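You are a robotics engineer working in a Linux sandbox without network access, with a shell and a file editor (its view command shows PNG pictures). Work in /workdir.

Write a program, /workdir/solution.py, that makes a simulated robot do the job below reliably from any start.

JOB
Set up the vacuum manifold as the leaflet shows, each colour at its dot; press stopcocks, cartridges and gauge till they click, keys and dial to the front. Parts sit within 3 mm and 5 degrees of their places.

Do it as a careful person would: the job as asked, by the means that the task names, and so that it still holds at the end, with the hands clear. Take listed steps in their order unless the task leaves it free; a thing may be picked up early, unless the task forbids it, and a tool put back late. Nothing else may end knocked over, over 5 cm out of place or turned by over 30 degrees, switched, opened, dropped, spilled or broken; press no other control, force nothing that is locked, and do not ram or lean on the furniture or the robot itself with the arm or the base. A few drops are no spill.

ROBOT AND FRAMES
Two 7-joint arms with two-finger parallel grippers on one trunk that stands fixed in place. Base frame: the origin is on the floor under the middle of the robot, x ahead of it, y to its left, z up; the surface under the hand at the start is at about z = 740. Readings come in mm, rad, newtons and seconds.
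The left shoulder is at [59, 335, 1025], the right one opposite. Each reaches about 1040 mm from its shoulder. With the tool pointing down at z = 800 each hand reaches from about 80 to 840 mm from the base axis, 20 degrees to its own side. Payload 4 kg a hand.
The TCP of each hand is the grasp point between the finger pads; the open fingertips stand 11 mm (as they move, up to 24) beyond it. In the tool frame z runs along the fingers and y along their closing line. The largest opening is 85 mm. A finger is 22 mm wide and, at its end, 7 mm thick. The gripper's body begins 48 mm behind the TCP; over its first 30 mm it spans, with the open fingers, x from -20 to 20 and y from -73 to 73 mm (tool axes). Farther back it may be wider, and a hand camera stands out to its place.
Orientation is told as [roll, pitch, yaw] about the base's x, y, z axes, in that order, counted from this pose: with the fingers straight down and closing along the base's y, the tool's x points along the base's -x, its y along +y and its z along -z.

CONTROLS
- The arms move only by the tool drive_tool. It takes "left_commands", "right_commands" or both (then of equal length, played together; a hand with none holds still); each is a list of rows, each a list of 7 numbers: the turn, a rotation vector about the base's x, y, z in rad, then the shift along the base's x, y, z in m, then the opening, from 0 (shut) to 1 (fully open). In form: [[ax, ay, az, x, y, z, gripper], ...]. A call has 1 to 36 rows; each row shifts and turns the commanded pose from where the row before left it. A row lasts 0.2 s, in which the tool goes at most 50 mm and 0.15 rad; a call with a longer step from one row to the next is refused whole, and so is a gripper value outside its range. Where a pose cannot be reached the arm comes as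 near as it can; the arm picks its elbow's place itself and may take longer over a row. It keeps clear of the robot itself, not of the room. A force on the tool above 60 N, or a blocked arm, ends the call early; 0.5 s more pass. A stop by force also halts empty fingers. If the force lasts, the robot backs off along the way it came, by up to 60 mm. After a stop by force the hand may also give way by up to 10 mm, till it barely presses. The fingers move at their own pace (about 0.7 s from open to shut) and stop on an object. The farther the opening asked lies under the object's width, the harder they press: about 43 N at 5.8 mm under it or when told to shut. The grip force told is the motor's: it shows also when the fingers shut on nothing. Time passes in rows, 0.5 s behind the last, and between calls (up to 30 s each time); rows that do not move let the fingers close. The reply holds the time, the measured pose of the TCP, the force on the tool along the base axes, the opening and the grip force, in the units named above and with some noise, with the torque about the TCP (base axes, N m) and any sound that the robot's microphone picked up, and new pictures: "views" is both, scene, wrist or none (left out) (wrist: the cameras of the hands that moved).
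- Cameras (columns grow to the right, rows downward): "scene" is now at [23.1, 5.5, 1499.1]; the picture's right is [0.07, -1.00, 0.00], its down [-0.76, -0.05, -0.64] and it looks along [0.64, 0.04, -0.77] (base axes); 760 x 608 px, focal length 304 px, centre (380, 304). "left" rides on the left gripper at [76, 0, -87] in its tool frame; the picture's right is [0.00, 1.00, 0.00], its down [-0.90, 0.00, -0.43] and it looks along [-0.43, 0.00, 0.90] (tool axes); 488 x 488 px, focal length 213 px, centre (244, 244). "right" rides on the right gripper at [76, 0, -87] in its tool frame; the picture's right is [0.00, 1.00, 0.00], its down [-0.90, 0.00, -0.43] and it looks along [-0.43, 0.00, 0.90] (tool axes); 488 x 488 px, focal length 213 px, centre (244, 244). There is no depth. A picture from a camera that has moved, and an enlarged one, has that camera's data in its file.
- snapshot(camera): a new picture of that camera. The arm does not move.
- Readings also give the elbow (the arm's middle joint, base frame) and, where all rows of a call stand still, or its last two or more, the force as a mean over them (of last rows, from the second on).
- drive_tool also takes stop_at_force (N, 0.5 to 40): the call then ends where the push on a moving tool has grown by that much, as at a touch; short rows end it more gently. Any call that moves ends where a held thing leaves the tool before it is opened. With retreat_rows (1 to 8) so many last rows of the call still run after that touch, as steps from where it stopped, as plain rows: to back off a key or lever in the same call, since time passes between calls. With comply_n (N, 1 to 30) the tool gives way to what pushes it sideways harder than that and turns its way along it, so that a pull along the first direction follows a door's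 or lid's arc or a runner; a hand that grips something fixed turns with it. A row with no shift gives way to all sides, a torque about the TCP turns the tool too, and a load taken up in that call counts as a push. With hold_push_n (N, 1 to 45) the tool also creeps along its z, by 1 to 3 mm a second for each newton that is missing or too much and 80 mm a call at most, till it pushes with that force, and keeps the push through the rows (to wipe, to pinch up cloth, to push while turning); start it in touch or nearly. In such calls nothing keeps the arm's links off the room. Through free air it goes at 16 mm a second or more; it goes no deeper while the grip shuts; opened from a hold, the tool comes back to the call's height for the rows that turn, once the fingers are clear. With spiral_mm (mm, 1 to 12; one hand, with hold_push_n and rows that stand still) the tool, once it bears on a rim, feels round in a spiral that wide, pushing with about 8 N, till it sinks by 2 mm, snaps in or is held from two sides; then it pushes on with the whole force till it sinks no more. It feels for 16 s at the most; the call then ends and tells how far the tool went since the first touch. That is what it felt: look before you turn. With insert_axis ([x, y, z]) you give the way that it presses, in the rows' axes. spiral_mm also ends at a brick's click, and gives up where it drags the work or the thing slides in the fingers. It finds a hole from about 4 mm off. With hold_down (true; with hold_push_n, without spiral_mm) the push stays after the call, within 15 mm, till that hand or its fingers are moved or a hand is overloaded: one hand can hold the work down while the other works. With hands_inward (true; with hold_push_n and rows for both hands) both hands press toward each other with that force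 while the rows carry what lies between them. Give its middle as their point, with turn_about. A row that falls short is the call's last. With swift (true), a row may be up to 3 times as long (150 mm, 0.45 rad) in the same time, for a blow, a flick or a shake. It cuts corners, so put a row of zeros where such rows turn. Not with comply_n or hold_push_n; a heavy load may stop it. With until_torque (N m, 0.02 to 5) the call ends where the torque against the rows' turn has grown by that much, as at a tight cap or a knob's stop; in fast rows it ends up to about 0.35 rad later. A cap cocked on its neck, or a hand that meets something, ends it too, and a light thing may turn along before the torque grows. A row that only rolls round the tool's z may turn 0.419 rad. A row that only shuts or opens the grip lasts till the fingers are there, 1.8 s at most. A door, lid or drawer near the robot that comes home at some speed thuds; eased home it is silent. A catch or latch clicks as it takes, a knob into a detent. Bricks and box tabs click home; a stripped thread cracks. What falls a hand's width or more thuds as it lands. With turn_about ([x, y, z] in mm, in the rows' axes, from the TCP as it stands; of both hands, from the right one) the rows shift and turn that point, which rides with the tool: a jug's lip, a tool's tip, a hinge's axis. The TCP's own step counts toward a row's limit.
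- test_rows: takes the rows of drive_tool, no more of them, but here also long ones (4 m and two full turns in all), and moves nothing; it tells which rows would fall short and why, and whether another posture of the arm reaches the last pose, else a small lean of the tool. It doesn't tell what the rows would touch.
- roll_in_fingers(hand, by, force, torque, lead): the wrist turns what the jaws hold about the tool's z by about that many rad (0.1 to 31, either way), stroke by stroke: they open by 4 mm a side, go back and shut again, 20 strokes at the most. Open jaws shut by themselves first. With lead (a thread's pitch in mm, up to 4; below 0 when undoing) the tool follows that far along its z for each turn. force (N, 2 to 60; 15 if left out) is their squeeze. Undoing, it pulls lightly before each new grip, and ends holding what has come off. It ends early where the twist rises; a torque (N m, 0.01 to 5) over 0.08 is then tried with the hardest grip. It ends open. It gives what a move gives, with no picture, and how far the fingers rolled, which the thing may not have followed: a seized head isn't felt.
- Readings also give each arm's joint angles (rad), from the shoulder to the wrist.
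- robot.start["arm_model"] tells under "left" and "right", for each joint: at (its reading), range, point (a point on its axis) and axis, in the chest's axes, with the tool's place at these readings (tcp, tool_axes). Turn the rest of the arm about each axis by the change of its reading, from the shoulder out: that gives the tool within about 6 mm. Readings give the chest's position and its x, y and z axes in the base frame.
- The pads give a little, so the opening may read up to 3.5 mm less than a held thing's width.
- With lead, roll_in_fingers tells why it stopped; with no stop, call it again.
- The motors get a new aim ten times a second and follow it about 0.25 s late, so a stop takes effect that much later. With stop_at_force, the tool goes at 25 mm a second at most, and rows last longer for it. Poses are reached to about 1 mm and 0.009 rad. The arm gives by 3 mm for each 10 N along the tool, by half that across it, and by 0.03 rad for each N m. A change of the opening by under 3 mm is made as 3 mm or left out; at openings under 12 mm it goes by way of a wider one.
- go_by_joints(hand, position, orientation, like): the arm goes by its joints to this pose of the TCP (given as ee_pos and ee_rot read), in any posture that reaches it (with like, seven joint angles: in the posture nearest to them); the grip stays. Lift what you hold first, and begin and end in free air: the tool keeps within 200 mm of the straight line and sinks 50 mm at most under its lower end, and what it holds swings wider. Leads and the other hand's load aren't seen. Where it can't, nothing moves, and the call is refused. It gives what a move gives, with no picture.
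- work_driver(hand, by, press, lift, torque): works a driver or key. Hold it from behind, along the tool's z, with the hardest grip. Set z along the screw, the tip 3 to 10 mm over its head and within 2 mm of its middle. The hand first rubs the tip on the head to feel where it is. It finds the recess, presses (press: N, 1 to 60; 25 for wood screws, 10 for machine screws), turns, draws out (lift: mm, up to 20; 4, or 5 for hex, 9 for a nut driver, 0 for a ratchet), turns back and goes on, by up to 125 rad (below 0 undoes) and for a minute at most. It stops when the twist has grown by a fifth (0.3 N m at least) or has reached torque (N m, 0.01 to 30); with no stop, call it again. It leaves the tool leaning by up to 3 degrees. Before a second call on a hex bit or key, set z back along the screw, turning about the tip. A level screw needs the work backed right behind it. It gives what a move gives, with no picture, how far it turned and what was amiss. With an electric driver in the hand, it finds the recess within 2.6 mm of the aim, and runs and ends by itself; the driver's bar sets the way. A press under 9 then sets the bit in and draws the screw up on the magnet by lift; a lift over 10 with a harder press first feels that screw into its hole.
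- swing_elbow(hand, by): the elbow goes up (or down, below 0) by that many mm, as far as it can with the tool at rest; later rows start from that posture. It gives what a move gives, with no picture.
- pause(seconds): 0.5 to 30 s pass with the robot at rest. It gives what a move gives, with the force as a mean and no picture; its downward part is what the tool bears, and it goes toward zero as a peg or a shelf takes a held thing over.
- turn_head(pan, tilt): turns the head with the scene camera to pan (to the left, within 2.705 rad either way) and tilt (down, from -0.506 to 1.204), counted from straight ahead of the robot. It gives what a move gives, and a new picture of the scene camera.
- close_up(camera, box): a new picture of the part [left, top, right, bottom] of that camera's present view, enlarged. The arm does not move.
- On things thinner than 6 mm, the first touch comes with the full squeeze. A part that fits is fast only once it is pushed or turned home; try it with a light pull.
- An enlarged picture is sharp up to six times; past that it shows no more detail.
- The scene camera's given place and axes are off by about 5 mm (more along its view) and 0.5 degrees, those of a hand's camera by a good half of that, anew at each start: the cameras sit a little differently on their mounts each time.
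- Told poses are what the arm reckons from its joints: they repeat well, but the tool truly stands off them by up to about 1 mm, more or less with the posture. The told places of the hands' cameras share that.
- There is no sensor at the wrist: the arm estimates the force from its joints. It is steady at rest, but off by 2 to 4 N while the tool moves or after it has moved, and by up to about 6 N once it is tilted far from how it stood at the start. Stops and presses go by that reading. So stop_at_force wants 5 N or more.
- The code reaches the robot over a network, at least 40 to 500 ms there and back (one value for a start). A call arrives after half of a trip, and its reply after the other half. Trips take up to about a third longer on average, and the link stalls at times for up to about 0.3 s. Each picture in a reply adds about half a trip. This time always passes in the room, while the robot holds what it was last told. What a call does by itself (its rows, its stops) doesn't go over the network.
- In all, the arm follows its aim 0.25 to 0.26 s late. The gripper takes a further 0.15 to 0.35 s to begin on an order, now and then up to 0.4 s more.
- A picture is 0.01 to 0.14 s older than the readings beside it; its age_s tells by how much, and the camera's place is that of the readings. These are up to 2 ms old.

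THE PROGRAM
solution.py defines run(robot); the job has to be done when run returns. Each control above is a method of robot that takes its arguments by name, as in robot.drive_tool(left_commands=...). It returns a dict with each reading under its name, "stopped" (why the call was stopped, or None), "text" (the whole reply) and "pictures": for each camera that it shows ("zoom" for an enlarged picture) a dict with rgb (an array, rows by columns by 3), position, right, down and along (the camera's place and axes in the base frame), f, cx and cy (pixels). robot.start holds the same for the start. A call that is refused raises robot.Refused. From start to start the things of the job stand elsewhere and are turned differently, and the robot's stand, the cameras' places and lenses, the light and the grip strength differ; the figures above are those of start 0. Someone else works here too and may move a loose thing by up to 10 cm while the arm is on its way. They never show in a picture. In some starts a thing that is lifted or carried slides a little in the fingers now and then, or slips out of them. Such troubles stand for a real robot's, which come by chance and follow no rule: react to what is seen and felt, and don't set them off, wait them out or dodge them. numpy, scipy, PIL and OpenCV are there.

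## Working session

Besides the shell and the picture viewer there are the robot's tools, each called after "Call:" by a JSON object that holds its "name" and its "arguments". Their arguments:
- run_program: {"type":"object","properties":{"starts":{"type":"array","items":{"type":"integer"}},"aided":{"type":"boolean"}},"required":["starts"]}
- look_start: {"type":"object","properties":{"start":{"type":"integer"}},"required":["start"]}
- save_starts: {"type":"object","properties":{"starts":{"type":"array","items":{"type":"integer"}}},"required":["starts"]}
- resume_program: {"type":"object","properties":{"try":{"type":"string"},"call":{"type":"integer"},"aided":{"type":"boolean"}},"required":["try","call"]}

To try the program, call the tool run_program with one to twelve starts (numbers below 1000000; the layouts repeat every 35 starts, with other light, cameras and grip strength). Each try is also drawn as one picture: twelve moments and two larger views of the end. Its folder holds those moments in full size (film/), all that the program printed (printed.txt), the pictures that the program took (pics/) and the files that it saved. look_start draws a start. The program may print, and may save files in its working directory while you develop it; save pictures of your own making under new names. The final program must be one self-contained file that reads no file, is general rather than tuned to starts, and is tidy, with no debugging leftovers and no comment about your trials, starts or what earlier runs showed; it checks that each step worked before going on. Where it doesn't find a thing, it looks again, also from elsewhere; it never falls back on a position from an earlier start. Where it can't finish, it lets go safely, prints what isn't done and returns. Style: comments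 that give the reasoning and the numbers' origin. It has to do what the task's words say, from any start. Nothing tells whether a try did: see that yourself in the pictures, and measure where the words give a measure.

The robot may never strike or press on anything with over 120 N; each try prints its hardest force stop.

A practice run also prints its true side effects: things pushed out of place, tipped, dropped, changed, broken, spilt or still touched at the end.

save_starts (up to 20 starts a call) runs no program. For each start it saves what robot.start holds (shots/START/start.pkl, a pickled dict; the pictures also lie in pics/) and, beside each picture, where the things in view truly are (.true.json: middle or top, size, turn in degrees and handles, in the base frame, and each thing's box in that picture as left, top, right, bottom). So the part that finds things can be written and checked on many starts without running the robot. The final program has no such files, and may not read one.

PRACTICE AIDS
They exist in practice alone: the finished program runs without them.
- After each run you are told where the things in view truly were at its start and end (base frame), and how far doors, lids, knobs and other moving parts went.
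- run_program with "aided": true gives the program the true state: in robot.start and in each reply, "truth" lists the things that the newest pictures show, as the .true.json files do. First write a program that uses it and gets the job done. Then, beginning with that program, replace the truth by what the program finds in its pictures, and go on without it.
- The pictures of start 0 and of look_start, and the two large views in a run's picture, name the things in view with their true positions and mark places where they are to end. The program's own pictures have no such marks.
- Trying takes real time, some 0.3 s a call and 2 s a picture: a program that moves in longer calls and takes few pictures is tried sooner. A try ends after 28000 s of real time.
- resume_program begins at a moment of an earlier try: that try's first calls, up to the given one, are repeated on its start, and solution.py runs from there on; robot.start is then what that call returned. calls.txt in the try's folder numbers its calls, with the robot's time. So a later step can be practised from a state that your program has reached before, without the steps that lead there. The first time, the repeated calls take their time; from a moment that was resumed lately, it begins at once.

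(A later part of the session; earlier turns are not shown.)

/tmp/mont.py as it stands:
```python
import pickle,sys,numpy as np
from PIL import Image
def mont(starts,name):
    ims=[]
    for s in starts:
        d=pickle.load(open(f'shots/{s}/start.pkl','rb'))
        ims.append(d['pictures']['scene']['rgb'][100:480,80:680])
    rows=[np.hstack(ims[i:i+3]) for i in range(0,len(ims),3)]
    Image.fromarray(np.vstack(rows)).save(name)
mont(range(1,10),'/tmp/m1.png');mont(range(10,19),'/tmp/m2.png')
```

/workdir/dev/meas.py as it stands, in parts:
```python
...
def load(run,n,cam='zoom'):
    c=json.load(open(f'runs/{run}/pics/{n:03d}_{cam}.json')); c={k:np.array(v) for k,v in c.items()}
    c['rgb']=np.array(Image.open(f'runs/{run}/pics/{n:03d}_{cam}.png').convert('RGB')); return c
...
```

```bash
cd /workdir && cat src/b_models.py
```

```text
# -------------------------------------------------------------------- things
# All sizes were measured on the parts. Each part has its origin under its middle (or at its
# tip), z up, and its front (dots, key, dial) toward -y.

TABLE_Z = 740
COLOURS = ('red', 'yellow', 'green', 'blue', 'black')     # the leaflet's order, from the left
STATION = {colour: -88.2 + 34 * i for i, colour in enumerate(COLOURS)}
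GAUGE_STATION = 90
RACK_PITCH = 42


def base_shape():
    shapes = [box(both(135), both(55), (0, 14), 'slate'),
              box(both(107.5), both(23.5), (14, 21), 'black'),
              box((-104.3, 66), both(15), (21, 39), 'white'),
              box((135, 155), (16, 24), (3, 11), 'any')]
    for colour, x in STATION.items():
        shapes += [disc(9.2, 39, 'hole', x), disc(7.9, 14.3, 'white', x, -42),
                   disc(6, 14.4, colour, x, -42)]
    return union(shapes)


def chamber_shape():
    # The rim shows about three times as strongly as a wall, so it counts as two more panes.
    return union(wall for zs in ((0, 70), (69.8, 70), (69.8, 70)) for side in (1, -1) for wall in (
        box(both(113), (24 * side, 29 * side), zs, 'glass'),
        box((108 * side, 113 * side), both(24), zs, 'glass')))


def plate_shape():
    shapes = [box(both(113), both(29), (5, 17), 'white'), box(both(107), both(23), (0, 5), 'any'),
              rod(8.6, (17, 28), 'brass', GAUGE_STATION), disc(6, 28, 'any', GAUGE_STATION)]
    for colour, x in STATION.items():
        shapes += [rod(6.5, (17, 26), colour, x), disc(4.5, 26, 'any', x),
                   disc(4.8, 17.2, colour, x, -20.6)]
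    return union(shapes)


def vial_shape(colour):
    # The band shows from outside only; through the mouth one sees what lies behind.
    return union([rod(8.65, (0, 28.2), 'glass'), rod(8.65, (28.2, 46), colour),
                  disc(8.65, 46, 'frost'), rod(8.65, (46, 52), 'glass')])


def stopcock_shape(colour):
    return union([rod(2.9, (0, 7), 'any'), rod(6.5, (7, 23.6), 'white'),
                  rod(6.6, (23.6, 32), colour), disc(4.5, 32, 'any'),
                  box(both(2), (-16.7, -9.7), (9, 24.7), colour),
                  box(both(2), (-9.7, -6), (13.2, 19.8), 'any')])


def cartridge_shape(colour):
    return union([rod(2.9, (0, 7), 'any'), rod(8, (7, 23), 'white'), rod(8, (23, 37.5), 'frost'),
                  rod(8.1, (37.5, 53.5), colour), rod(8.1, (53.5, 59.5), 'frost'),
                  rod(10.3, (59.5, 62.5), colour), disc(6, 62.5, 'frost')])


def gauge_shape():
    facing_front = pose((0, 0, 44), (np.pi / 2, 0, 0))
    case = rod(22, both(8), 'black') + disc(20, 8, 'white')
    return union([rod(4.8, (0, 8.5), 'any'), rod(8.2, (8.5, 18), 'brass'),
                  rod(3.7, (18, 23), 'any'), case.moved(facing_front)])


def rack_shape(slots):
    return box(both(RACK_PITCH * slots / 2 + 15), both(25), (0, 15.5), 'grey')


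def leaflet_shape():
    # An A3 board that leans back; only its white margin is of one colour.
    board = box(both(211), (0, 3), (0, 298), 'white') + box(both(199), (-0.2, 0), (14, 255), 'any')
    return board.moved(spin(rad(-25), X))


def finger_reach(width):
    """How far the fingertips stand beyond the TCP: they swing on 57.5 mm links."""
    return np.sqrt(57.5 ** 2 - (width / 2 - 5.5) ** 2) - 33


def fingers_shape(width):
    tip, gap = finger_reach(width), width / 2
    return union(part for side in (1, -1) for part in (
        box(both(11), (side * gap, side * (gap + 7.5)), (tip - 38, tip), 'hand'),
        box(both(7), (side * (gap + 7.5), side * (gap + 14)), (tip - 45, tip - 6.5), 'hand')))


def wrist_shape(width):
    """The hand behind the fingers: knuckles, links, body, plug, camera, wrist."""
    tip, gap = finger_reach(width), width / 2
    knuckles = [box(both(19.5), (side * gap, side * (gap + 34)), (-60, tip - 40), 'hand')
                for side in (1, -1)]
    return union(knuckles + [
        box(both(20), both(73), (-90, tip - 62), 'hand'), rod(38, (-130, -78), 'hand'),
        box((-56, -30), both(22), (-128, -79), 'hand'), box((62, 102), both(17), (-122, -92), 'hand'),
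        box((0, 100), both(46), (-190, -130), 'hand'), rod(47, (-350, -130), 'hand')])


class Thing:
    """Something in the room; `at` is None while it has not been found."""

    def __init__(self, kind, shape, colour=None):
        self.kind, self.shape, self.colour = kind, shape, colour
        self.name = f'{colour} {kind}' if colour else kind
        self.at = None
        self.host = None        # what it stands in, if not on the table

    @property
    def placed(self):
        return self.shape.moved(self.at)
```

```bash
cd /workdir && cat src/c_vision.py
```

```text
# -------------------------------------------------------------------- vision
# Things are first found by their colours (search), then measured by their edges (fit).

def evidence_table():
    """How much a pixel's label speaks for (+1) or against (-1) the paint expected there."""
    table = 2 * np.eye(len(PAINT)) - 1
    for paint, label, worth in (
            ('brass', 'yellow', 1), ('frost', 'glass', 1), ('frost', 'grey', 0.5),
            ('frost', 'white', 0), ('frost', 'table', -0.5), ('glass', 'grey', 0.5),
            ('glass', 'white', 0), ('white', 'glass', 0), ('white', 'grey', 0),
            ('grey', 'glass', 0.5), ('grey', 'slate', 0), ('black', 'slate', 0.5),
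            ('slate', 'black', 0.5), ('slate', 'grey', 0), ('hand', 'black', 1),
            ('hand', 'slate', 1), ('hole', 'black', 1), ('hole', 'slate', 1)):
        table[PAINT[paint], PAINT[label]] = worth
    table[PAINT['any']] = table[:, PAINT['any']] = 0
    return table.astype(np.float32)


EVIDENCE = evidence_table()


def classify(rgb):
    """Labels each pixel. Ratios of channels are used, since shade leaves them alone."""
    r, g, b = np.moveaxis(np.log(cv2.GaussianBlur(rgb, (0, 0), 0.8) + 8), -1, 0)
    redder, bluer = r - g, b - g
    hue = np.degrees(np.arctan2(bluer + 0.04, redder))
    vivid = np.hypot(redder, bluer + 0.04) > 0.33      # the table has 0.16, the paints 0.7 up
    cool = bluer - redder + 0.25                       # table 0, glass 0.1, racks 0.25
    light = np.exp(g) - 8
    rules = (('red', vivid & (abs(hue) < 45)), ('yellow', vivid & (abs(hue + 80) <= 35)),
             ('green', vivid & (abs(hue + 150) < 35)), ('blue', vivid & (hue > 90)),
             ('table', (cool < 0.055) & (light > 50)), ('black', light < 50),
             ('slate', light < 88), ('white', light > 168), ('glass', cool < 0.18))
    return np.select([rule for _, rule in rules], [PAINT[name] for name, _ in rules],
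                     PAINT['grey']).astype(np.uint8)


class Camera:
    """What is known of a camera beyond its told place: its mount's error and colour cast."""

    def __init__(self, shift, turn):
        self.doubt = np.diag([shift] * 3 + [rad(turn)] * 3)
        self.mount = np.eye(4)
        self.gain = np.ones(3)


class View:
    """One picture. `blind` is the part of the robot that may stand in it."""

    def __init__(self, picture, camera, blind):
        self.camera, self.blind = camera, blind
        self.raw = cv2.GaussianBlur(np.asarray(picture['rgb'], np.float32), (0, 0), 0.8)
        self.size = np.array(self.raw.shape[1::-1])
        axes = np.array([picture['right'], picture['down'], picture['along']]).T
        self.told = pose(picture['position'], Rotation.from_matrix(axes).as_rotvec())
        self.focal = float(picture['f'])
        self.centre = np.array([picture['cx'], picture['cy']], float) - 0.5
        self.rgb = self.labels = None

    @property
    def at(self):
        return self.told @ self.camera.mount

    def pixel(self, points):
        q = (points - origin(self.at)) @ self.at[:3, :3]
        return self.centre + self.focal * q[..., :2] / np.maximum(q[..., 2:], 1)

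    def rays(self, pixels):
        q = (pixels - self.centre) / self.focal
        return unit(np.concatenate([q, np.ones_like(q[..., :1])], -1)) @ self.at[:3, :3].T

    def on_level(self, pixels, z):
        rays = self.rays(pixels)
        return origin(self.at) + rays * (z - self.at[2, 3]) / np.minimum(rays[..., 2:], -1e-3)

    def inside(self, pixels):
        return ((pixels > 3) & (pixels < self.size - 4)).all(-1)

    def scale(self, point):
        """Pixels per mm at this point."""
        return self.focal / max((point - origin(self.at)) @ self.at[:3, 2], 1)

    def within(self, shape, low, high):
        """The solids that may show between these two pixels."""
        q = self.pixel(shape.corners())
        return shape[((q.max(1) > low) & (q.min(1) < high)).all(-1)]

    def balance(self, scene):
        """Takes out exposure and colour cast, by the table and the white things in view."""
        grid = np.stack(np.meshgrid(*np.linspace(4, self.size - 5, 36).T), -1).reshape(-1, 2)
        _, paint, expected = (scene + self.blind).cast(origin(self.at), self.rays(grid))
        seen = self.raw[grid[:, 1].astype(int), grid[:, 0].astype(int)] + 1
        table = (paint == PAINT['table']) & in_work_area(self.on_level(grid, TABLE_Z))
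        white = (paint == PAINT['white']) & (expected[:, 1] > 190)
        for known in (table, table | white):
            if known.sum() > 100:
                self.camera.gain = np.median(expected[known] / seen[known], 0)
                break
        self.rgb = self.raw * self.camera.gain.astype(np.float32)
        self.labels = classify(self.rgb)
        return self

    def unexplained(self, known):
        """The labels, with all wiped that the known solids account for."""
        labels = np.pad(self.labels[1:-1, 1:-1], 1, constant_values=PAINT['any'])
        known = self.within(known + self.blind, 0, self.size)
        for paint in np.unique(known.paint):
            cover = np.zeros_like(labels)
            for corners in known[known.paint == paint].corners():
                if ((corners - origin(self.at)) @ self.at[:3, 2]).min() > 5:
                    hull = cv2.convexHull(self.pixel(corners).astype(np.int32))
                    cv2.fillConvexPoly(cover, hull, 1)
            cover = cv2.dilate(cover, np.ones((5, 5), np.uint8)) > 0
            if paint != PAINT['hand']:
                cover &= (EVIDENCE[paint] > 0)[labels]
            labels[cover] = PAINT['any']
        return labels


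WORK_AREA = np.array([(300, -450), (960, 680)])     # the part of the table the hands can serve


def in_work_area(points):
    return ((points[..., :2] > WORK_AREA[0]) & (points[..., :2] < WORK_AREA[1])).all(-1)


def template(view, shape, at, rim):
    """Points on what shows of the shape and (with rim) on the table round it, with their
    paints and with weights that give each paint the same say."""
    shape, eye = shape.moved(at), origin(view.at)
    rng = np.random.default_rng(0)
    solid = np.arange(600) % len(shape.half)
    spread = shape.half[solid] + 6 * (rng.random((600, 1)) < 0.35)
    aims = carry(shape.at[solid], (rng.uniform(-1, 1, (600, 3)) * spread)[:, None])[:, 0]
    rays = unit(aims - eye)
    depth, paint, _ = shape.cast(eye, rays)
    depth = np.where(np.isfinite(depth), depth, (TABLE_Z - eye[2]) / np.minimum(rays[:, 2], -1e-3))
    kinds = [p for p in np.unique(paint) if (paint == p).sum() > 3 and p != PAINT['any']
             and (rim or p != PAINT['table'])]
    # Paints take turns, so that the first few points already tell a lot.
    count = max(12, 120 // max(len(kinds), 1))
    order = np.array([np.resize(np.flatnonzero(paint == p), count) for p in kinds], int).T.ravel()
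    return (eye + rays * depth[:, None])[order] - origin(at), paint[order]


def agreement(view, labels, points, paints):
    q = np.clip(np.rint(view.pixel(points)).astype(np.int32), 0, view.size - 1)
    return EVIDENCE[paints, labels[q[..., 1], q[..., 0]]]


def search(view, labels, shape, stances, places, rim=True):
    """The best of all stances (poses), each shifted to all places: (score, pose).
    The score runs from -1 to 1; most places are dropped after a few points."""
    best = -1, None
    for stance in stances:
        points, paints = template(view, shape, pose(places.mean(0)) @ stance, rim)
        if not len(points):
            continue
        spots, total = places + origin(stance), np.zeros(len(places))
        for a, b in ((0, 8), (8, 24), (24, 56), (56, None)):
            keep = np.argsort(-total, kind='stable')[:max(len(total) // 6, 40) if a else None]
            spots, total = spots[keep], total[keep]
            total += agreement(view, labels, spots[:, None] + points[a:b], paints[a:b]).sum(1)
        if total.max() / len(points) > best[0]:
            best = total.max() / len(points), pose(spots[total.argmax()] - origin(stance)) @ stance
    return best


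def grid(centre, radius, step):
    ticks = np.arange(-(radius // step), radius // step + 1) * step
    offsets = np.array(list(itertools.product(ticks, ticks, [0])), float)
    return centre + offsets[norm(offsets) <= radius * 1.05]


def edges(view, thing, others, span):
    """Looks for the thing's edges within `span` pixels of where they are expected.
    Gives the model's points, the normals of the planes through the eye in which they were
    seen, and how many were looked for."""
    eye, shape, scale = origin(view.at), thing.placed, view.scale(origin(thing.at))
    points, ways = shape.outline(eye, 4 / scale)
    q = view.pixel(points)
    points, ways, q = (a[view.inside(q)] for a in (points, ways, q))
    if not len(q):
        return points, ways, 0
    along = unit(view.pixel(points + 0.01 * ways) - q)
    across = along[:, ::-1] * (-1, 1)
    # An edge counts if nothing hides it and its two sides should differ in colour.
    scene = shape + view.within(others + view.blind, q.min(0) - 2, q.max(0) + 2)
    depth, paint, colour = (np.split(a, 2) for a in scene.cast(
        eye, view.rays(np.vstack([q + 1.5 * across, q - 1.5 * across]))))
    contrast = colour[0] - colour[1]
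    use = ((np.minimum(*depth) > norm(points - eye) - 1 - 5 / scale) & (norm(contrast) > 10)
           & ~np.isin(paint, [PAINT['any'], PAINT['hand']]).any(0))
    points, q, along, across, contrast = (a[use] for a in (points, q, along, across, contrast))
    if not len(q):
        return points, points, 0
    steps = np.arange(-span - 1, span + 2)
    line = q[:, None] + steps[:, None] * across[:, None]
    profile = sum(cv2.remap(view.rgb, (line + k * along[:, None]).astype(np.float32), None,
                            cv2.INTER_LINEAR, borderMode=cv2.BORDER_REPLICATE)
                  for k in (-1.2, 0, 1.2)) / 3
    slope = np.gradient(dot(profile, unit(contrast)[:, None]), axis=1)[:, 1:-1]
    before, here, after = slope[:, :-2], slope[:, 1:-1], slope[:, 2:]
    merit = np.where((here >= before) & (here >= after), np.sqrt(np.maximum(here, 0)), 0)
    pick = np.arange(len(q)), (merit * np.exp(-(steps[2:-2] / span) ** 2 / 0.72)).argmax(1)
    before, here, after = before[pick], here[pick], after[pick]
    offset = steps[2:-2][pick[1]] + np.clip(
        0.5 * (before - after) / np.minimum(before - 2 * here + after, -1e-6), -0.5, 0.5)
    seen = (merit[pick] > 0) & (here > np.maximum(1, 0.04 * norm(contrast)))
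    q = q + offset[:, None] * across
    return points[seen], unit(np.cross(view.rays(q), view.rays(q + along)))[seen], len(q)


def freedom(at, slides, turns, about=None):
    """The small motions open to a thing, as columns in its own frame; each is given in the
    room's axes, as long as it is likely to be."""
    lever = np.zeros(3) if about is None else origin(at) - about
    columns = [(s, np.zeros(3)) for s in slides] + [(np.cross(w, lever), w) for w in turns]
    return (np.array(columns, float) @ at[:3, :3]).reshape(-1, 6).T


def fit(views, loose, others, cameras=(), spans=(10, 6, 4, 3)):
    """Moves the loose things ({thing: freedom}) and the cameras' mounts till the models' edges
    lie on the pictures'. Gives for each thing the share of its edges found within 1.5 pixels."""
    motions = {**loose, **{camera: camera.doubt for camera in cameras}}
    ends = np.cumsum([0] + [m.shape[1] for m in motions.values()])
    cells = {key: slice(a, b) for key, a, b in zip(motions, ends, ends[1:])}
    starts = {key: key.at if key in loose else key.mount for key in motions}
    state = np.zeros(ends[-1])
    for span in spans:
        sightings = []
        for view, thing in itertools.product(views, loose):
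            rest = union([others] + [t.placed for t in loose if t is not thing])
            points, normals, sought = edges(view, thing, rest, span)
            sightings.append((view, thing, carry(inv(thing.at), points),
                              normals @ view.at[:3, :3], sought))
        for _ in range(4):
            # Gauss-Newton with Cauchy weights. Neighbouring edge points err alike, so one thing
            # in one picture counts as 40 readings of 0.4 pixels at the most.
            stiffness, pull = np.eye(len(state)), -state
            tally = {thing: np.zeros(2) for thing in loose}
            for view, thing, points, normals, sought in sightings:
                link = inv(view.at) @ thing.at
                seen = carry(link, points)
                normals = normals * (view.focal / np.maximum(seen[:, 2:], 1))
                miss, own = dot(seen, normals), normals @ link[:3, :3]
                slopes = np.zeros((len(miss), len(state)))
                slopes[:, cells[thing]] = np.c_[own, np.cross(points, own)] @ loose[thing]
                if view.camera in cells:
                    slopes[:, cells[view.camera]] = -np.c_[
                        normals, np.cross(seen, normals)] @ view.camera.doubt
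                weight = min(1, 40 / max(sought, 1)) / 0.16 / (1 + (miss / max(0.5, span / 5)) ** 2)
                stiffness += slopes.T * weight @ slopes
                pull = pull - slopes.T @ (weight * miss)
                tally[thing] += (abs(miss) < 1.5).sum(), sought
            state = state + np.linalg.solve(stiffness, pull)
            for key, motion in motions.items():
                moved = starts[key] @ pose(*np.split(motion @ state[cells[key]], 2))
                setattr(key, 'at' if key in loose else 'mount', moved)
    return {thing: found / max(sought, 20) for thing, (found, sought) in tally.items()}
```

```bash
cd /workdir && cat dev/lib.py dev/data.py dev/layouts.py dev/t2.py; cat solution.py; ls runs 2>/dev/null | head -50
```

```text
import sys,glob
sys.path.insert(0,'/workdir/dev')
for f in sorted(glob.glob('/workdir/src/*.py')): exec(compile(open(f).read(),f,'exec'))
from PIL import Image
np.set_printoptions(precision=2,suppress=True,linewidth=200)
def toolpose(r,h): return pose(r[h+'_ee_pos'],Rotation.from_euler('xyz',r[h+'_ee_rot']).as_rotvec())@spin(np.pi,Y)
def handshape(r,h): w=r[h+'_grip_width']; return (fingers_shape(w)+wrist_shape(w)).moved(toolpose(r,h))
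LAB=RGB.copy(); LAB[PAINT['glass']]=(0,255,255); LAB[PAINT['grey']]=(150,150,200); LAB[PAINT['any']]=(255,0,255); LAB[PAINT['white']]=255; LAB[PAINT['black']]=0
def drawn(view,things,scale=1,others=None):
    im=cv2.resize(np.clip(view.rgb,0,255).astype(np.uint8),None,fx=scale,fy=scale,interpolation=cv2.INTER_CUBIC)
    for t in things:
        if t.at is None: continue
        rest=union([view.blind]+[u.placed for u in things if u is not t and u.at is not None])
        P,_,_=edges(view,t,rest,3)
        for p in view.pixel(P): cv2.circle(im,tuple(np.round((p+.5)*scale-.5).astype(int)),1,(255,0,255),-1)
    return im
def sheet(ims,cols,out='/tmp/m.png'):
    h=max(i.shape[0] for i in ims); w=max(i.shape[1] for i in ims); M=np.zeros((h*-(-len(ims)//cols),w*cols,3),np.uint8)
    for k,i in enumerate(ims): M[k//cols*h:k//cols*h+i.shape[0],k%cols*w:k%cols*w+i.shape[1]]=i
    Image.fromarray(M).save(out)
import pickle,glob,numpy as np
RUNS={3:'011_start3',**{s:f'012_start{s}' for s in (1,2,5,9,12,14,18)}}
def pictures(s):
    L=pickle.load(open(f'runs/{RUNS[s]}/log.pkl','rb')); tiles=[]; wrist=[]; last=None
    for n,k,r in L:
        if 'left_ee_pos' in r: last=r
        if n=='close_up':
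            if k['camera']=='scene': tiles.append(r['pictures']['zoom'])
            else: wrist.append((k['camera'],r['pictures']['zoom'],last))
    return tiles,wrist
def mosaic(tiles):
    cx=max(t['cx'] for t in tiles); cy=max(t['cy'] for t in tiles)
    offs=[(round(cx-t['cx']),round(cy-t['cy'])) for t in tiles]; h,w=tiles[0]['rgb'].shape[:2]
    rgb=np.zeros((max(o[1] for o in offs)+h,max(o[0] for o in offs)+w,3),np.uint8)
    for t,(x,y) in zip(tiles,offs): rgb[y:y+h,x:x+w]=t['rgb']
    return dict(tiles[0],rgb=rgb,cx=cx,cy=cy)
import json,glob,numpy as np
ORDER=['red','yellow','green','blue','black']
def rz(a): c,s=np.cos(a),np.sin(a); return np.array([[c,-s,0],[s,c,0],[0,0,1.]])
def truth(s):
    T={}
    for f in glob.glob(f'shots/{s}/pics/*.true.json'):
        for t in json.load(open(f))['things']: T[t['name']]=t
    return T
def layout(s):
    T=truth(s); L={}
    def g(n,off=(0,0),z=740): t=T[n]; a=np.radians(t['yaw']); return np.array([*t['centre'][:2],z])+rz(a)@[*off,0],a
    L['base']=g('manifold base',(-10,0)); L['plate']=g('manifold top plate'); L['chamber']=g('glass chamber')
    for c in ORDER:
        if c+' catch vial' in T: L['vial '+c]=g(c+' catch vial')
    p,a=g('red luer stopcock',(0,5),748.5)
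    for i,c in enumerate(['green','red','black','yellow','blue']): L['stopcock '+c]=(p+rz(a)@[42*(i-1),0,0],a)
    L['gauge']=(p+rz(a)@[42*4,0,-1],a)
    p,a=g('red silica cartridge',z=748.5)
    for i,c in enumerate(['blue','green','yellow','black','red']): L['cartridge '+c]=(p+rz(a)@[42*(i-4),0,0],a)
    return L
from lib import *
from data import *
from layouts import layout
import time,pickle
NOTHING=box((0,1),(0,1),(-2,-1),'any')
def area(step):
    xs,ys=(np.arange(a,b,step) for a,b in WORK_AREA.T); return np.array(list(itertools.product(xs,ys,[TABLE_Z])),float)
def level(at,shift=6,z=.2,turn=4): return freedom(at,[shift*X,shift*Y,z*Z],[rad(turn)*Z])
def find(v,t,things,places,yaws,rim=True):
    t0=time.time()
    known=union([NOTHING]+[u.placed for u in things if u.at is not None and u is not t])
    lab=v.unexplained(known)
    sc,at=search(v,lab,t.shape,spin(rad(yaws)),places,rim)
    s2,at=search(v,lab,t.shape,spin(heading(at)+rad(np.arange(-6,7,1.5) if len(yaws)>12 else [0.])),grid(origin(at),8,1.5),rim)
    t.at=at; t1=time.time()
    q=fit([v],{t:level(at)},known,spans=(6,4,3))[t]
    return f'{sc:.2f} {s2:.2f} q{q:.2f} {t1-t0:.1f}s+{time.time()-t1:.1f}'
ims=[];out={}
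for s in map(int,sys.argv[1:]):
    L=layout(s)
    t,wr=pictures(s); v=View(mosaic(t),Camera(6,.5),NOTHING).balance(NOTHING)
    things=[]
    def go(key,t,*a,**k):
        things.append(t); m=find(v,t,things,*a,**k)
        e=(origin(t.at)[:2]-L[key][0][:2],round((np.degrees(heading(t.at)-L[key][1])+180)%360-180,1)) if key in L else (origin(t.at),np.degrees(heading(t.at)).round(1))
        print(s,t.name,m,*e); return t
    full=np.arange(0,360,6.)
    go('base',Thing('base',base_shape()),area(6),full)
    go('plate',Thing('plate',plate_shape()),area(5),full)
    go('',Thing('leaflet',leaflet_shape()),area(8)+[200,0,0],np.arange(-135,-44,3.))
    r6=go('',Thing('rack',rack_shape(6)),area(6),full[:30]-180)
    r5=go('',Thing('rack',rack_shape(5)),area(6),full[:30]-180)
    def along(r,z): h=r.shape.half[0,0]; return carry(r.at,np.array(list(itertools.product(np.arange(-h,h,2.5),np.arange(-8,9,2.5),[z]))))
    go('gauge',Thing('gauge',gauge_shape()),along(r6,7.5),full[::2],False)
    for c in COLOURS: go('stopcock '+c,Thing('stopcock',stopcock_shape(c),c),along(r6,8.5),full[::3],False)
    for c in COLOURS: go('cartridge '+c,Thing('cartridge',cartridge_shape(c),c),along(r5,8.5),[0.],False)
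    go('chamber',Thing('chamber',chamber_shape()),area(5),np.arange(0,180,4.))
    for c in COLOURS: go('vial '+c,Thing('vial',vial_shape(c),c),area(3),[0.])
    q=v.pixel(np.array([620,100,740.])).astype(int)
    ims.append(drawn(v,things)[q[1]-300:q[1]+330,max(q[0]-900,0):q[0]+700])
    pickle.dump([(t.name,t.at) for t in things],open(f'/tmp/found{s}.pkl','wb'))
sheet(ims,1)
import numpy as np, pickle, time, os
from scipy.spatial.transform import Rotation as Rot
R0=np.diag([-1.,1,-1])
def rz(a): return Rot.from_rotvec([0,0,a]).as_matrix()
def ry(a): return Rot.from_rotvec([0,a,0]).as_matrix()
def rx(a): return Rot.from_rotvec([a,0,0]).as_matrix()
def toolR(yaw,tilt=0.): return rz(yaw)@ry(tilt)@R0
class X:
    def __init__(s,robot):
        s.r=robot; s.last=robot.start; s.log=[]; s.grip={h:min(1,s.last[h+'_grip_width']/85) for h in('left','right')}
    def call(s,name,**k):
        r=getattr(s.r,name)(**k)
        if 'left_ee_pos' in r: s.last=r
        s.log.append((name,k,{a:b for a,b in r.items()}))
        return r
    def pose(s,h): return np.array(s.last[h+'_ee_pos']),Rot.from_euler('xyz',s.last[h+'_ee_rot']).as_matrix()@R0
    def move(s,h,p,R=None,grip=None,step=40,extra=0,**k):
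        p0,Ra=s.pose(h)
        if grip is not None: s.grip[h]=grip
        w=np.zeros(3) if R is None else Rot.from_matrix(R@Ra.T).as_rotvec()
        w=w+np.array([0,0,extra])
        d=np.array(p,float)-p0
        n=int(max(1,np.ceil(np.linalg.norm(d)/step),np.ceil(np.linalg.norm(w)/0.14)))
        rows=[[*(w/n),*(d/n/1000),s.grip[h]]]*n
        for i in range(0,n,36):
            r=s.call('drive_tool',**{h+'_commands':rows[i:i+36]},views='none',**k)
        print(h,'to',np.round(p,1),'at',r[h+'_ee_pos'],r[h+'_ee_rot'],'F',r[h+'_contact_force'],'w',r[h+'_grip_width'],r[h+'_grip_force'],'q',r[h+'_joint angles'],r['stopped'],'t',r['clock'])
        return r
    def cam(s,h):
        if h=='scene':
            return s.r.start['pictures'].get('scene') or s.r.snapshot(camera='scene')['pictures']['scene']
        p,R=s.pose(h)
        return dict(position=p+R@[76,0,-87],right=R@[0,1,0],down=R@[-.902,0,-.431],along=R@[-.431,0,.902],f=212.7,cx=244,cy=244)
    def zoom(s,h,P,z):
        c=s.cam(h); d=np.array(P)-c['position']
        u=c['cx']+c['f']*(d@c['right'])/(d@c['along']); v=c['cy']+c['f']*(d@c['down'])/(d@c['along'])
        W,H=c['cx']*2,c['cy']*2
        w,hh=W/z,H/z
        l=np.clip(u-w/2,0,W-w);t=np.clip(v-hh/2,0,H-hh)
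        return s.call('close_up',camera=h,box=[int(l),int(t),int(l)+int(w),int(t)+int(hh)])
    def view(s,h,P,yaw,dist,z,tilt=0.,off=0.):
        "camera looks at P"
        R=toolR(yaw,tilt)
        a=R@ry(off)@[-.431,0,.902]
        p=np.array(P)-dist*a-R@[76,0,-87]
        s.move(h,p,R); s.move(h,p,R)
        return s.zoom(h,P,z)
    def save(s,n='log.pkl'): pickle.dump(s.log,open(n,'wb'))
class Y(X):
    "tracks the commanded pose"
    def __init__(s,robot):
        super().__init__(robot); s.cmd={h:s.pose(h) for h in('left','right')}
    def show(s,h,r,tag=''):
        extra=[l for l in r['text'].split('\n') if not any(l.startswith(k) for k in('left','right','chest','head','clock'))]
        print(tag,h,'at',r[h+'_ee_pos'],r[h+'_ee_rot'],'F',r[h+'_contact_force'],'w',r[h+'_grip_width'],r[h+'_grip_force'],r['stopped'],'t',r['clock'],extra)
    def move(s,h,p=None,R=None,grip=None,step=40,d=None,tail=0,**k):
        p0,Ra=s.cmd[h]
        if grip is not None: s.grip[h]=grip/85
        if R is None: R=Ra
        if d is not None: p=p0+d
        if p is None: p=p0
        w=Rot.from_matrix(R@Ra.T).as_rotvec(); d=np.array(p,float)-p0
        n=int(max(1,np.ceil(np.linalg.norm(d)/step),np.ceil(np.linalg.norm(w)/0.14)))
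        rows=[[*(w/n),*(d/n/1000),s.grip[h]]]*n+[[0]*6+[s.grip[h]]]*tail
        for i in range(0,len(rows),36):
            r=s.call('drive_tool',**{h+'_commands':rows[i:i+36]},views='none',**k)
            if r['stopped']: break
        s.cmd[h]=s.pose(h) if (r['stopped'] or 'hold_push_n' in k) else (np.array(p,float),R)
        s.show(h,r,str(np.round(p,1)))
        return r
    def joints(s,h,p,R,**k):
        e=Rot.from_matrix(R@R0).as_euler('xyz')
        r=s.call('go_by_joints',hand=h,position=list(map(float,p)),orientation=list(map(float,e)),**k)
        s.cmd[h]=(np.array(p,float),R); s.show(h,r,'J'); print(r[h+'_joint angles']); return r
    def look(s,h,P,yaw,dist,tilt,**k):
        R=toolR(yaw,tilt); s.joints(h,np.array(P)-dist*(R@[-.431,0,.902])-R@[76,0,-87],R,**k)

def run(robot):
    x=Y(robot); D=np.radians; x.show=lambda *a:None
    T={t['name']:t for t in robot.start['truth']['things']} if isinstance(robot.start['truth'],dict) else {t['name']:t for t in robot.start['truth']}
    for h,sg in(('left',1),('right',-1)):
        p=np.array(robot.start[h+'_ee_pos']); p[2]=max(p[2],1000); az=np.arctan2(p[1]-335*sg,p[0]-59)
        x.joints(h,p,toolR(az+np.pi),like=[-sg*az,.5,0,1.5,0,1.2,0])
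    def go(h,p,R):
        x.cmd[h]=x.pose(h); r=x.move(h,p,R); return r
    def park(h):
        r=go(h,*{'left':([380,560,1000],toolR(D(215))),'right':([420,-330,1000],toolR(D(180)))}[h]); print(h,r[h+'_joint angles'],r[h+'_elbow'],r['clock'])
    park('left');park('right')
    c=x.call('turn_head',pan=.12,tilt=.9)['pictures']['scene']
    P=np.array([[a,b,z] for a in(300,1000) for b in(-450,720) for z in(740,820)])-c['position']
    u=c['cx']+c['f']*(P@c['right'])/(P@c['along']); v=c['cy']+c['f']*(P@c['down'])/(P@c['along'])
    print(u.min(),u.max(),v.min(),v.max())
    l,t=max(0,int(u.min())),int(v.min())-40
    for j in range(int(np.ceil((v.max()-t)/176))):
        for i in range(int(np.ceil((min(760,u.max())-l)/220))):
            a=min(l+220*i,540); x.call('close_up',camera='scene',box=[a,t+176*j,a+220,t+176*j+176])
    def view(h,n,tw,dist,z,tilt=0,back=0):
        if n not in T: return
        P=np.array(T[n]['centre']); sg=1 if h=='left' else -1; az=np.arctan2(P[1]-335*sg,P[0]-59)
        R=toolR(az+np.pi)@R0@ry(D(tilt))@rz(D(tw))@R0
        go(h,P-dist*R[:,2]-back*np.array([np.cos(az),np.sin(az),0]),R); x.zoom(h,P,z)
    view('left','manifold base',0,170,1.3,15); view('left','manifold base',70,130,1.2,15); view('left','manifold base',-70,150,1.3,15)
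    view('left','glass chamber',40,130,1.2); view('left','manifold top plate',0,150,1.2,25)
    for c in('black','yellow'):
        if c+' catch vial' in T and T[c+' catch vial']['centre'][1]>-50: view('left',c+' catch vial',0,100,2.5,30,80)
    park('left')
    view('right','red luer stopcock',60,130,2.5); view('right','blue luer stopcock',0,130,2.5); view('right','green silica cartridge',0,110,2,20)
    park('right')
    x.save()
002_start0
003_start0
004_start0
005_start0
006_start0
007_start0
008_start0
009_start0
010_start0
011_start3
012_start1
012_start12
012_start14
012_start18
012_start2
012_start5
012_start9
```

View /workdir/start0/pics/000_scene.png

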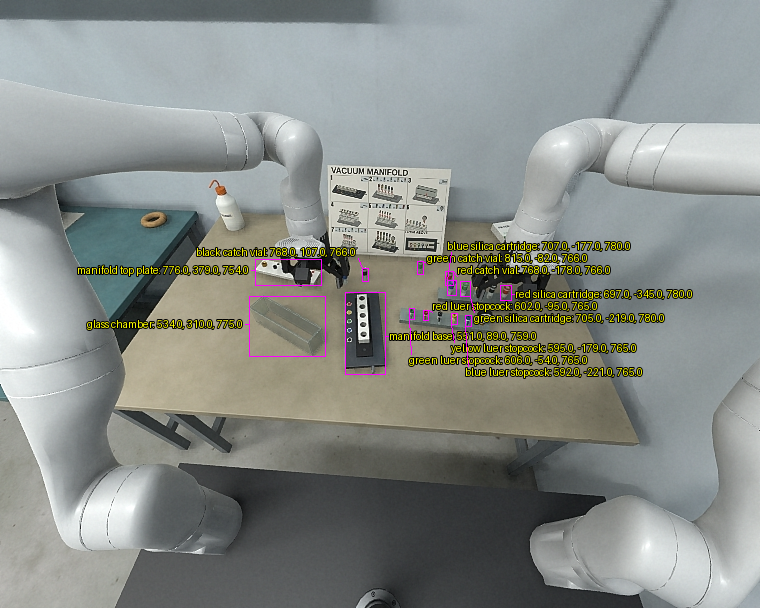

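```bash
cd /workdir && cat dev/base0.py dev/base1.py dev/mont.py; ls runs/012_start1 runs/012_start1/pics; python3 - <<'E'
import json
d=json.load(open('shots/0/pics/000_scene.true.json'))
print(d.keys())
for t in d['things']: print(t)
for k in d:
    if k!='things': print(k,d[k])
E
```

```text
import numpy as np, pickle, time, os
from scipy.spatial.transform import Rotation as Rot
R0=np.diag([-1.,1,-1])
def rz(a): return Rot.from_rotvec([0,0,a]).as_matrix()
def ry(a): return Rot.from_rotvec([0,a,0]).as_matrix()
def rx(a): return Rot.from_rotvec([a,0,0]).as_matrix()
def toolR(yaw,tilt=0.): return rz(yaw)@ry(tilt)@R0
class X:
    def __init__(s,robot):
        s.r=robot; s.last=robot.start; s.log=[]; s.grip={h:min(1,s.last[h+'_grip_width']/85) for h in('left','right')}
    def call(s,name,**k):
        r=getattr(s.r,name)(**k)
        if 'left_ee_pos' in r: s.last=r
        s.log.append((name,k,{a:b for a,b in r.items()}))
        return r
    def pose(s,h): return np.array(s.last[h+'_ee_pos']),Rot.from_euler('xyz',s.last[h+'_ee_rot']).as_matrix()@R0
    def move(s,h,p,R=None,grip=None,step=40,extra=0,**k):
        p0,Ra=s.pose(h)
        if grip is not None: s.grip[h]=grip
        w=np.zeros(3) if R is None else Rot.from_matrix(R@Ra.T).as_rotvec()
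        w=w+np.array([0,0,extra])
        d=np.array(p,float)-p0
        n=int(max(1,np.ceil(np.linalg.norm(d)/step),np.ceil(np.linalg.norm(w)/0.14)))
        rows=[[*(w/n),*(d/n/1000),s.grip[h]]]*n
        for i in range(0,n,36):
            r=s.call('drive_tool',**{h+'_commands':rows[i:i+36]},views='none',**k)
        print(h,'to',np.round(p,1),'at',r[h+'_ee_pos'],r[h+'_ee_rot'],'F',r[h+'_contact_force'],'w',r[h+'_grip_width'],r[h+'_grip_force'],'q',r[h+'_joint angles'],r['stopped'],'t',r['clock'])
        return r
    def cam(s,h):
        if h=='scene':
            return s.r.start['pictures'].get('scene') or s.r.snapshot(camera='scene')['pictures']['scene']
        p,R=s.pose(h)
        return dict(position=p+R@[76,0,-87],right=R@[0,1,0],down=R@[-.902,0,-.431],along=R@[-.431,0,.902],f=212.7,cx=244,cy=244)
    def zoom(s,h,P,z):
        c=s.cam(h); d=np.array(P)-c['position']
        u=c['cx']+c['f']*(d@c['right'])/(d@c['along']); v=c['cy']+c['f']*(d@c['down'])/(d@c['along'])
        W,H=c['cx']*2,c['cy']*2
        w,hh=W/z,H/z
        l=np.clip(u-w/2,0,W-w);t=np.clip(v-hh/2,0,H-hh)
        return s.call('close_up',camera=h,box=[int(l),int(t),int(l)+int(w),int(t)+int(hh)])
    def view(s,h,P,yaw,dist,z,tilt=0.,off=0.):
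        "camera looks at P"
        R=toolR(yaw,tilt)
        a=R@ry(off)@[-.431,0,.902]
        p=np.array(P)-dist*a-R@[76,0,-87]
        s.move(h,p,R); s.move(h,p,R)
        return s.zoom(h,P,z)
    def save(s,n='log.pkl'): pickle.dump(s.log,open(n,'wb'))
class Y(X):
    "tracks the commanded pose"
    def __init__(s,robot):
        super().__init__(robot); s.cmd={h:s.pose(h) for h in('left','right')}
    def show(s,h,r,tag=''):
        extra=[l for l in r['text'].split('\n') if not any(l.startswith(k) for k in('left','right','chest','head','clock'))]
        print(tag,h,'at',r[h+'_ee_pos'],r[h+'_ee_rot'],'F',r[h+'_contact_force'],'w',r[h+'_grip_width'],r[h+'_grip_force'],r['stopped'],'t',r['clock'],extra)
    def move(s,h,p=None,R=None,grip=None,step=40,d=None,tail=0,**k):
        p0,Ra=s.cmd[h]
        if grip is not None: s.grip[h]=grip/85
        if R is None: R=Ra
        if d is not None: p=p0+d
        if p is None: p=p0
        w=Rot.from_matrix(R@Ra.T).as_rotvec(); d=np.array(p,float)-p0
        n=int(max(1,np.ceil(np.linalg.norm(d)/step),np.ceil(np.linalg.norm(w)/0.14)))
        rows=[[*(w/n),*(d/n/1000),s.grip[h]]]*n+[[0]*6+[s.grip[h]]]*tail
        for i in range(0,len(rows),36):
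            r=s.call('drive_tool',**{h+'_commands':rows[i:i+36]},views='none',**k)
            if r['stopped']: break
        s.cmd[h]=s.pose(h) if (r['stopped'] or 'hold_push_n' in k) else (np.array(p,float),R)
        s.show(h,r,str(np.round(p,1)))
        return r
    def joints(s,h,p,R,**k):
        e=Rot.from_matrix(R@R0).as_euler('xyz')
        r=s.call('go_by_joints',hand=h,position=list(map(float,p)),orientation=list(map(float,e)),**k)
        s.cmd[h]=(np.array(p,float),R); s.show(h,r,'J'); print(r[h+'_joint angles']); return r
    def look(s,h,P,yaw,dist,tilt,**k):
        R=toolR(yaw,tilt); s.joints(h,np.array(P)-dist*(R@[-.431,0,.902])-R@[76,0,-87],R,**k)
import sys,glob,numpy as np
from PIL import Image,ImageDraw
def mont(files,out,cols=4,size=None):
    ims=[Image.open(f).convert('RGB') for f in files]
    w=max(i.width for i in ims) if not size else size; h=max(i.height for i in ims) if not size else size
    rows=(len(ims)+cols-1)//cols
    M=Image.new('RGB',(w*cols,h*rows))
    for k,(i,f) in enumerate(zip(ims,files)):
        if size: i.thumbnail((size,size))
        ImageDraw.Draw(i).text((3,3),f.split('/')[-1][:-4],fill=(255,0,255))
        M.paste(i,(k%cols*w,k//cols*h))
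    M.save(out)
if __name__=='__main__':
    d=sys.argv[1]; a,b=int(sys.argv[2]),int(sys.argv[3])
    fs=[f for f in sorted(glob.glob(d+'/pics/*.png')) if a<=int(f.split('/')[-1].split('_')[0])<=b]
    mont(fs,sys.argv[4] if len(sys.argv)>4 else '/tmp/m.png',int(sys.argv[5]) if len(sys.argv)>5 else 4,int(sys.argv[6]) if len(sys.argv)>6 else None)
runs/012_start1:
calls.txt
film
film.png
log.pkl
pics
printed.txt
solution.py

runs/012_start1/pics:
000_left.json
000_left.png
000_right.json
000_right.png
000_scene.json
000_scene.png
008_scene.json
008_scene.png
009_zoom.json
009_zoom.png
010_zoom.json
010_zoom.png
011_zoom.json
011_zoom.png
012_zoom.json
012_zoom.png
013_zoom.json
013_zoom.png
014_zoom.json
014_zoom.png
017_zoom.json
017_zoom.png
019_zoom.json
019_zoom.png
022_zoom.json
022_zoom.png
025_zoom.json
025_zoom.png
027_zoom.json
027_zoom.png
030_zoom.json
030_zoom.png
032_zoom.json
032_zoom.png
036_zoom.json
036_zoom.png
039_zoom.json
039_zoom.png
041_zoom.json
041_zoom.png
dict_keys(['time_s', 'things'])
{'name': 'manifold base', 'centre': [551.0, 89.0, 759.0], 'size': [290.0, 110.0, 39.0], 'yaw': -172.0, 'tilt': 0, 'foot_top_z': [740.0, 779.0], 'box': [345, 292, 385, 374]}
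{'name': 'red catch vial', 'centre': [768.0, -178.0, 766.0], 'size': [18.0, 18.0, 52.0], 'yaw': -8.0, 'tilt': 0, 'foot_top_z': [740.0, 792.0], 'box': [445, 271, 453, 285]}
{'name': 'yellow catch vial', 'centre': [843.0, 216.0, 766.0], 'size': [18.0, 18.0, 52.0], 'yaw': -2.0, 'tilt': 0, 'foot_top_z': [740.0, 792.0]}
{'name': 'green catch vial', 'centre': [815.0, -82.0, 766.0], 'size': [18.0, 18.0, 52.0], 'yaw': -72.0, 'tilt': 0, 'foot_top_z': [740.0, 792.0], 'box': [417, 261, 423, 274]}
{'name': 'blue catch vial', 'centre': [746.0, 172.0, 766.0], 'size': [18.0, 18.0, 52.0], 'yaw': -84.0, 'tilt': 0, 'foot_top_z': [740.0, 792.0]}
{'name': 'black catch vial', 'centre': [768.0, 107.0, 766.0], 'size': [18.0, 18.0, 52.0], 'yaw': 121.0, 'tilt': 0, 'foot_top_z': [740.0, 792.0], 'box': [362, 268, 368, 281]}
{'name': 'glass chamber', 'centre': [534.0, 310.0, 775.0], 'size': [226.0, 58.0, 70.0], 'yaw': -118.0, 'tilt': 0, 'foot_top_z': [740.0, 810.0], 'box': [249, 296, 325, 356]}
{'name': 'manifold top plate', 'centre': [776.0, 379.0, 754.0], 'size': [226.0, 58.0, 28.0], 'yaw': 77.0, 'tilt': 0, 'foot_top_z': [740.0, 768.0], 'box': [255, 259, 321, 285]}
{'name': 'red luer stopcock', 'centre': [602.0, -95.0, 765.0], 'size': [14.0, 24.0, 32.0], 'yaw': -95.0, 'tilt': 0, 'foot_top_z': [748.0, 781.0], 'box': [423, 310, 428, 320]}
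{'name': 'red silica cartridge', 'centre': [697.0, -345.0, 780.0], 'size': [21.0, 20.0, 62.0], 'yaw': -94.0, 'tilt': 0, 'foot_top_z': [748.0, 811.0], 'box': [500, 285, 511, 300]}
{'name': 'yellow luer stopcock', 'centre': [595.0, -179.0, 765.0], 'size': [14.0, 24.0, 32.0], 'yaw': -95.0, 'tilt': 0, 'foot_top_z': [748.0, 781.0], 'box': [451, 313, 457, 324]}
{'name': 'yellow silica cartridge', 'centre': [702.0, -261.0, 780.0], 'size': [21.0, 20.0, 62.0], 'yaw': -94.0, 'tilt': 0, 'foot_top_z': [748.0, 811.0]}
{'name': 'green luer stopcock', 'centre': [606.0, -54.0, 765.0], 'size': [14.0, 24.0, 32.0], 'yaw': -95.0, 'tilt': 0, 'foot_top_z': [748.0, 781.0], 'box': [409, 308, 414, 319]}
{'name': 'green silica cartridge', 'centre': [705.0, -219.0, 780.0], 'size': [21.0, 20.0, 62.0], 'yaw': -94.0, 'tilt': 0, 'foot_top_z': [748.0, 811.0], 'box': [460, 281, 470, 296]}
{'name': 'blue luer stopcock', 'centre': [592.0, -221.0, 765.0], 'size': [14.0, 24.0, 32.0], 'yaw': -95.0, 'tilt': 0, 'foot_top_z': [748.0, 781.0], 'box': [465, 315, 471, 326]}
{'name': 'blue silica cartridge', 'centre': [707.0, -177.0, 780.0], 'size': [21.0, 20.0, 62.0], 'yaw': -94.0, 'tilt': 0, 'foot_top_z': [748.0, 811.0], 'box': [447, 280, 456, 295]}
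time_s 0.0
```

```bash
cd /workdir && time python3 dev/t2.py 1 5 && python3 dev/mont.py runs/012_start1 15 45 /tmp/m2.png 4 488
```

```text
1 base 0.41 0.62 q0.89 1.0s+0.0 [-13.85   6.49] -0.5
1 plate 0.38 0.59 q0.98 1.5s+0.0 [-11.94   8.45] -0.2
1 leaflet 0.66 0.68 q0.14 0.4s+0.0 [900.6  211.62 740.  ] -42.7
1 rack 0.73 0.77 q0.63 0.5s+0.0 [ 636.43 -169.9   740.  ] -92.8
1 rack 0.60 0.63 q0.75 0.5s+0.0 [ 434.26 -162.7   740.01] -112.1
1 gauge 0.08 0.08 q0.26 0.1s+0.0 [226.22  78.35] 56.0
1 red stopcock 0.57 0.59 q0.57 0.1s+0.0 [ 175.27 -125.75] 151.4
1 yellow stopcock 0.62 0.65 q0.41 0.1s+0.0 [207.32  36.77] 163.9
1 green stopcock 0.57 0.63 q0.46 0.1s+0.0 [168.07 -37.87] 159.6
1 blue stopcock 0.53 0.54 q0.54 0.1s+0.0 [233.17 159.73] 165.3
1 black stopcock 0.03 0.06 q0.54 0.1s+0.0 [203.22  81.16] 166.2
1 red cartridge -0.15 -0.03 q0.13 0.1s+0.0 [-219.28  130.56] 92.0
1 yellow cartridge -0.12 -0.03 q0.21 0.1s+0.0 [-246.9    -5.68] 92.0
1 green cartridge -0.09 0.00 q0.24 0.1s+0.0 [-205.11   44.62] 92.0
1 blue cartridge -0.12 -0.03 q0.13 0.1s+0.0 [-265.05 -127.73] 92.0
1 black cartridge -0.08 -0.07 q0.16 0.1s+0.0 [-270.47  -29.16] 92.0
1 chamber 0.82 0.82 q0.93 1.1s+0.0 [-12.3    6.78] 179.6
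1 red vial 0.45 0.61 q0.99 0.1s+0.0 [-15.52   4.7 ] 130.0
1 yellow vial 0.42 0.37 q0.87 0.1s+0.0 [-15.43   4.73] 12.0
1 green vial 0.61 0.79 q0.93 0.1s+0.0 [-13.61   6.02] 110.1
1 blue vial 0.39 0.53 q0.87 0.1s+0.0 [-16.     5.24] -173.1
1 black vial 0.51 0.48 q0.99 0.1s+0.0 [-15.09   5.52] -109.0
5 base 0.28 0.53 q0.88 1.1s+0.0 [-4.77  5.3 ] 0.1
5 plate 0.45 0.60 q0.94 1.5s+0.0 [-4.82  5.05] -0.0
5 leaflet 0.52 0.62 q0.56 0.3s+0.0 [870.54  42.41 739.98] -88.8
5 rack 0.70 0.79 q0.72 0.6s+0.0 [ 532.88 -252.45  739.96] -68.1
5 rack 0.70 0.80 q0.78 0.6s+0.0 [ 687.9  -224.75  740.02] -99.6
5 gauge 0.62 0.66 q0.22 0.1s+0.0 [-4.3   6.57] -148.3
5 red stopcock 0.40 0.43 q0.80 0.1s+0.0 [-3.71  7.09] 112.3
5 yellow stopcock 0.42 0.43 q0.88 0.1s+0.0 [-4.11  7.7 ] 107.9
5 green stopcock 0.58 0.62 q0.80 0.1s+0.0 [-3.55  6.87] 111.9
5 blue stopcock 0.46 0.47 q0.78 0.1s+0.0 [-4.44  8.09] 107.8
5 black stopcock 0.40 0.40 q0.96 0.1s+0.0 [-3.84  7.36] -1.4
5 red cartridge 0.26 0.30 q0.81 0.1s+0.0 [-5.25  8.64] 101.2
5 yellow cartridge 0.23 0.23 q0.83 0.1s+0.0 [-5.97  7.96] 100.0
5 green cartridge 0.29 0.34 q0.81 0.1s+0.0 [-6.06  7.7 ] 100.4
5 blue cartridge 0.18 0.25 q0.83 0.1s+0.0 [-6.41  7.44] 100.1
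5 black cartridge 0.27 0.28 q0.72 0.1s+0.0 [-5.57  8.34] 102.3
5 chamber 0.59 0.57 q0.89 1.1s+0.1 [-5.    4.51] -179.5
5 red vial 0.44 0.55 q0.90 0.1s+0.0 [-5.73  6.02] 17.0
5 yellow vial 0.39 0.40 q0.82 0.1s+0.0 [-4.15  4.4 ] -88.0
5 green vial 0.42 0.76 q0.84 0.1s+0.0 [-6.06  6.75] -82.0
5 blue vial 0.23 0.23 q0.62 0.1s+0.0 [-159.16 -302.09] 162.5
5 black vial 0.43 0.47 q0.94 0.1s+0.0 [-5.81  5.83] 24.0
real	0m16.965s
user	0m16.448s
sys	0m0.333s
```

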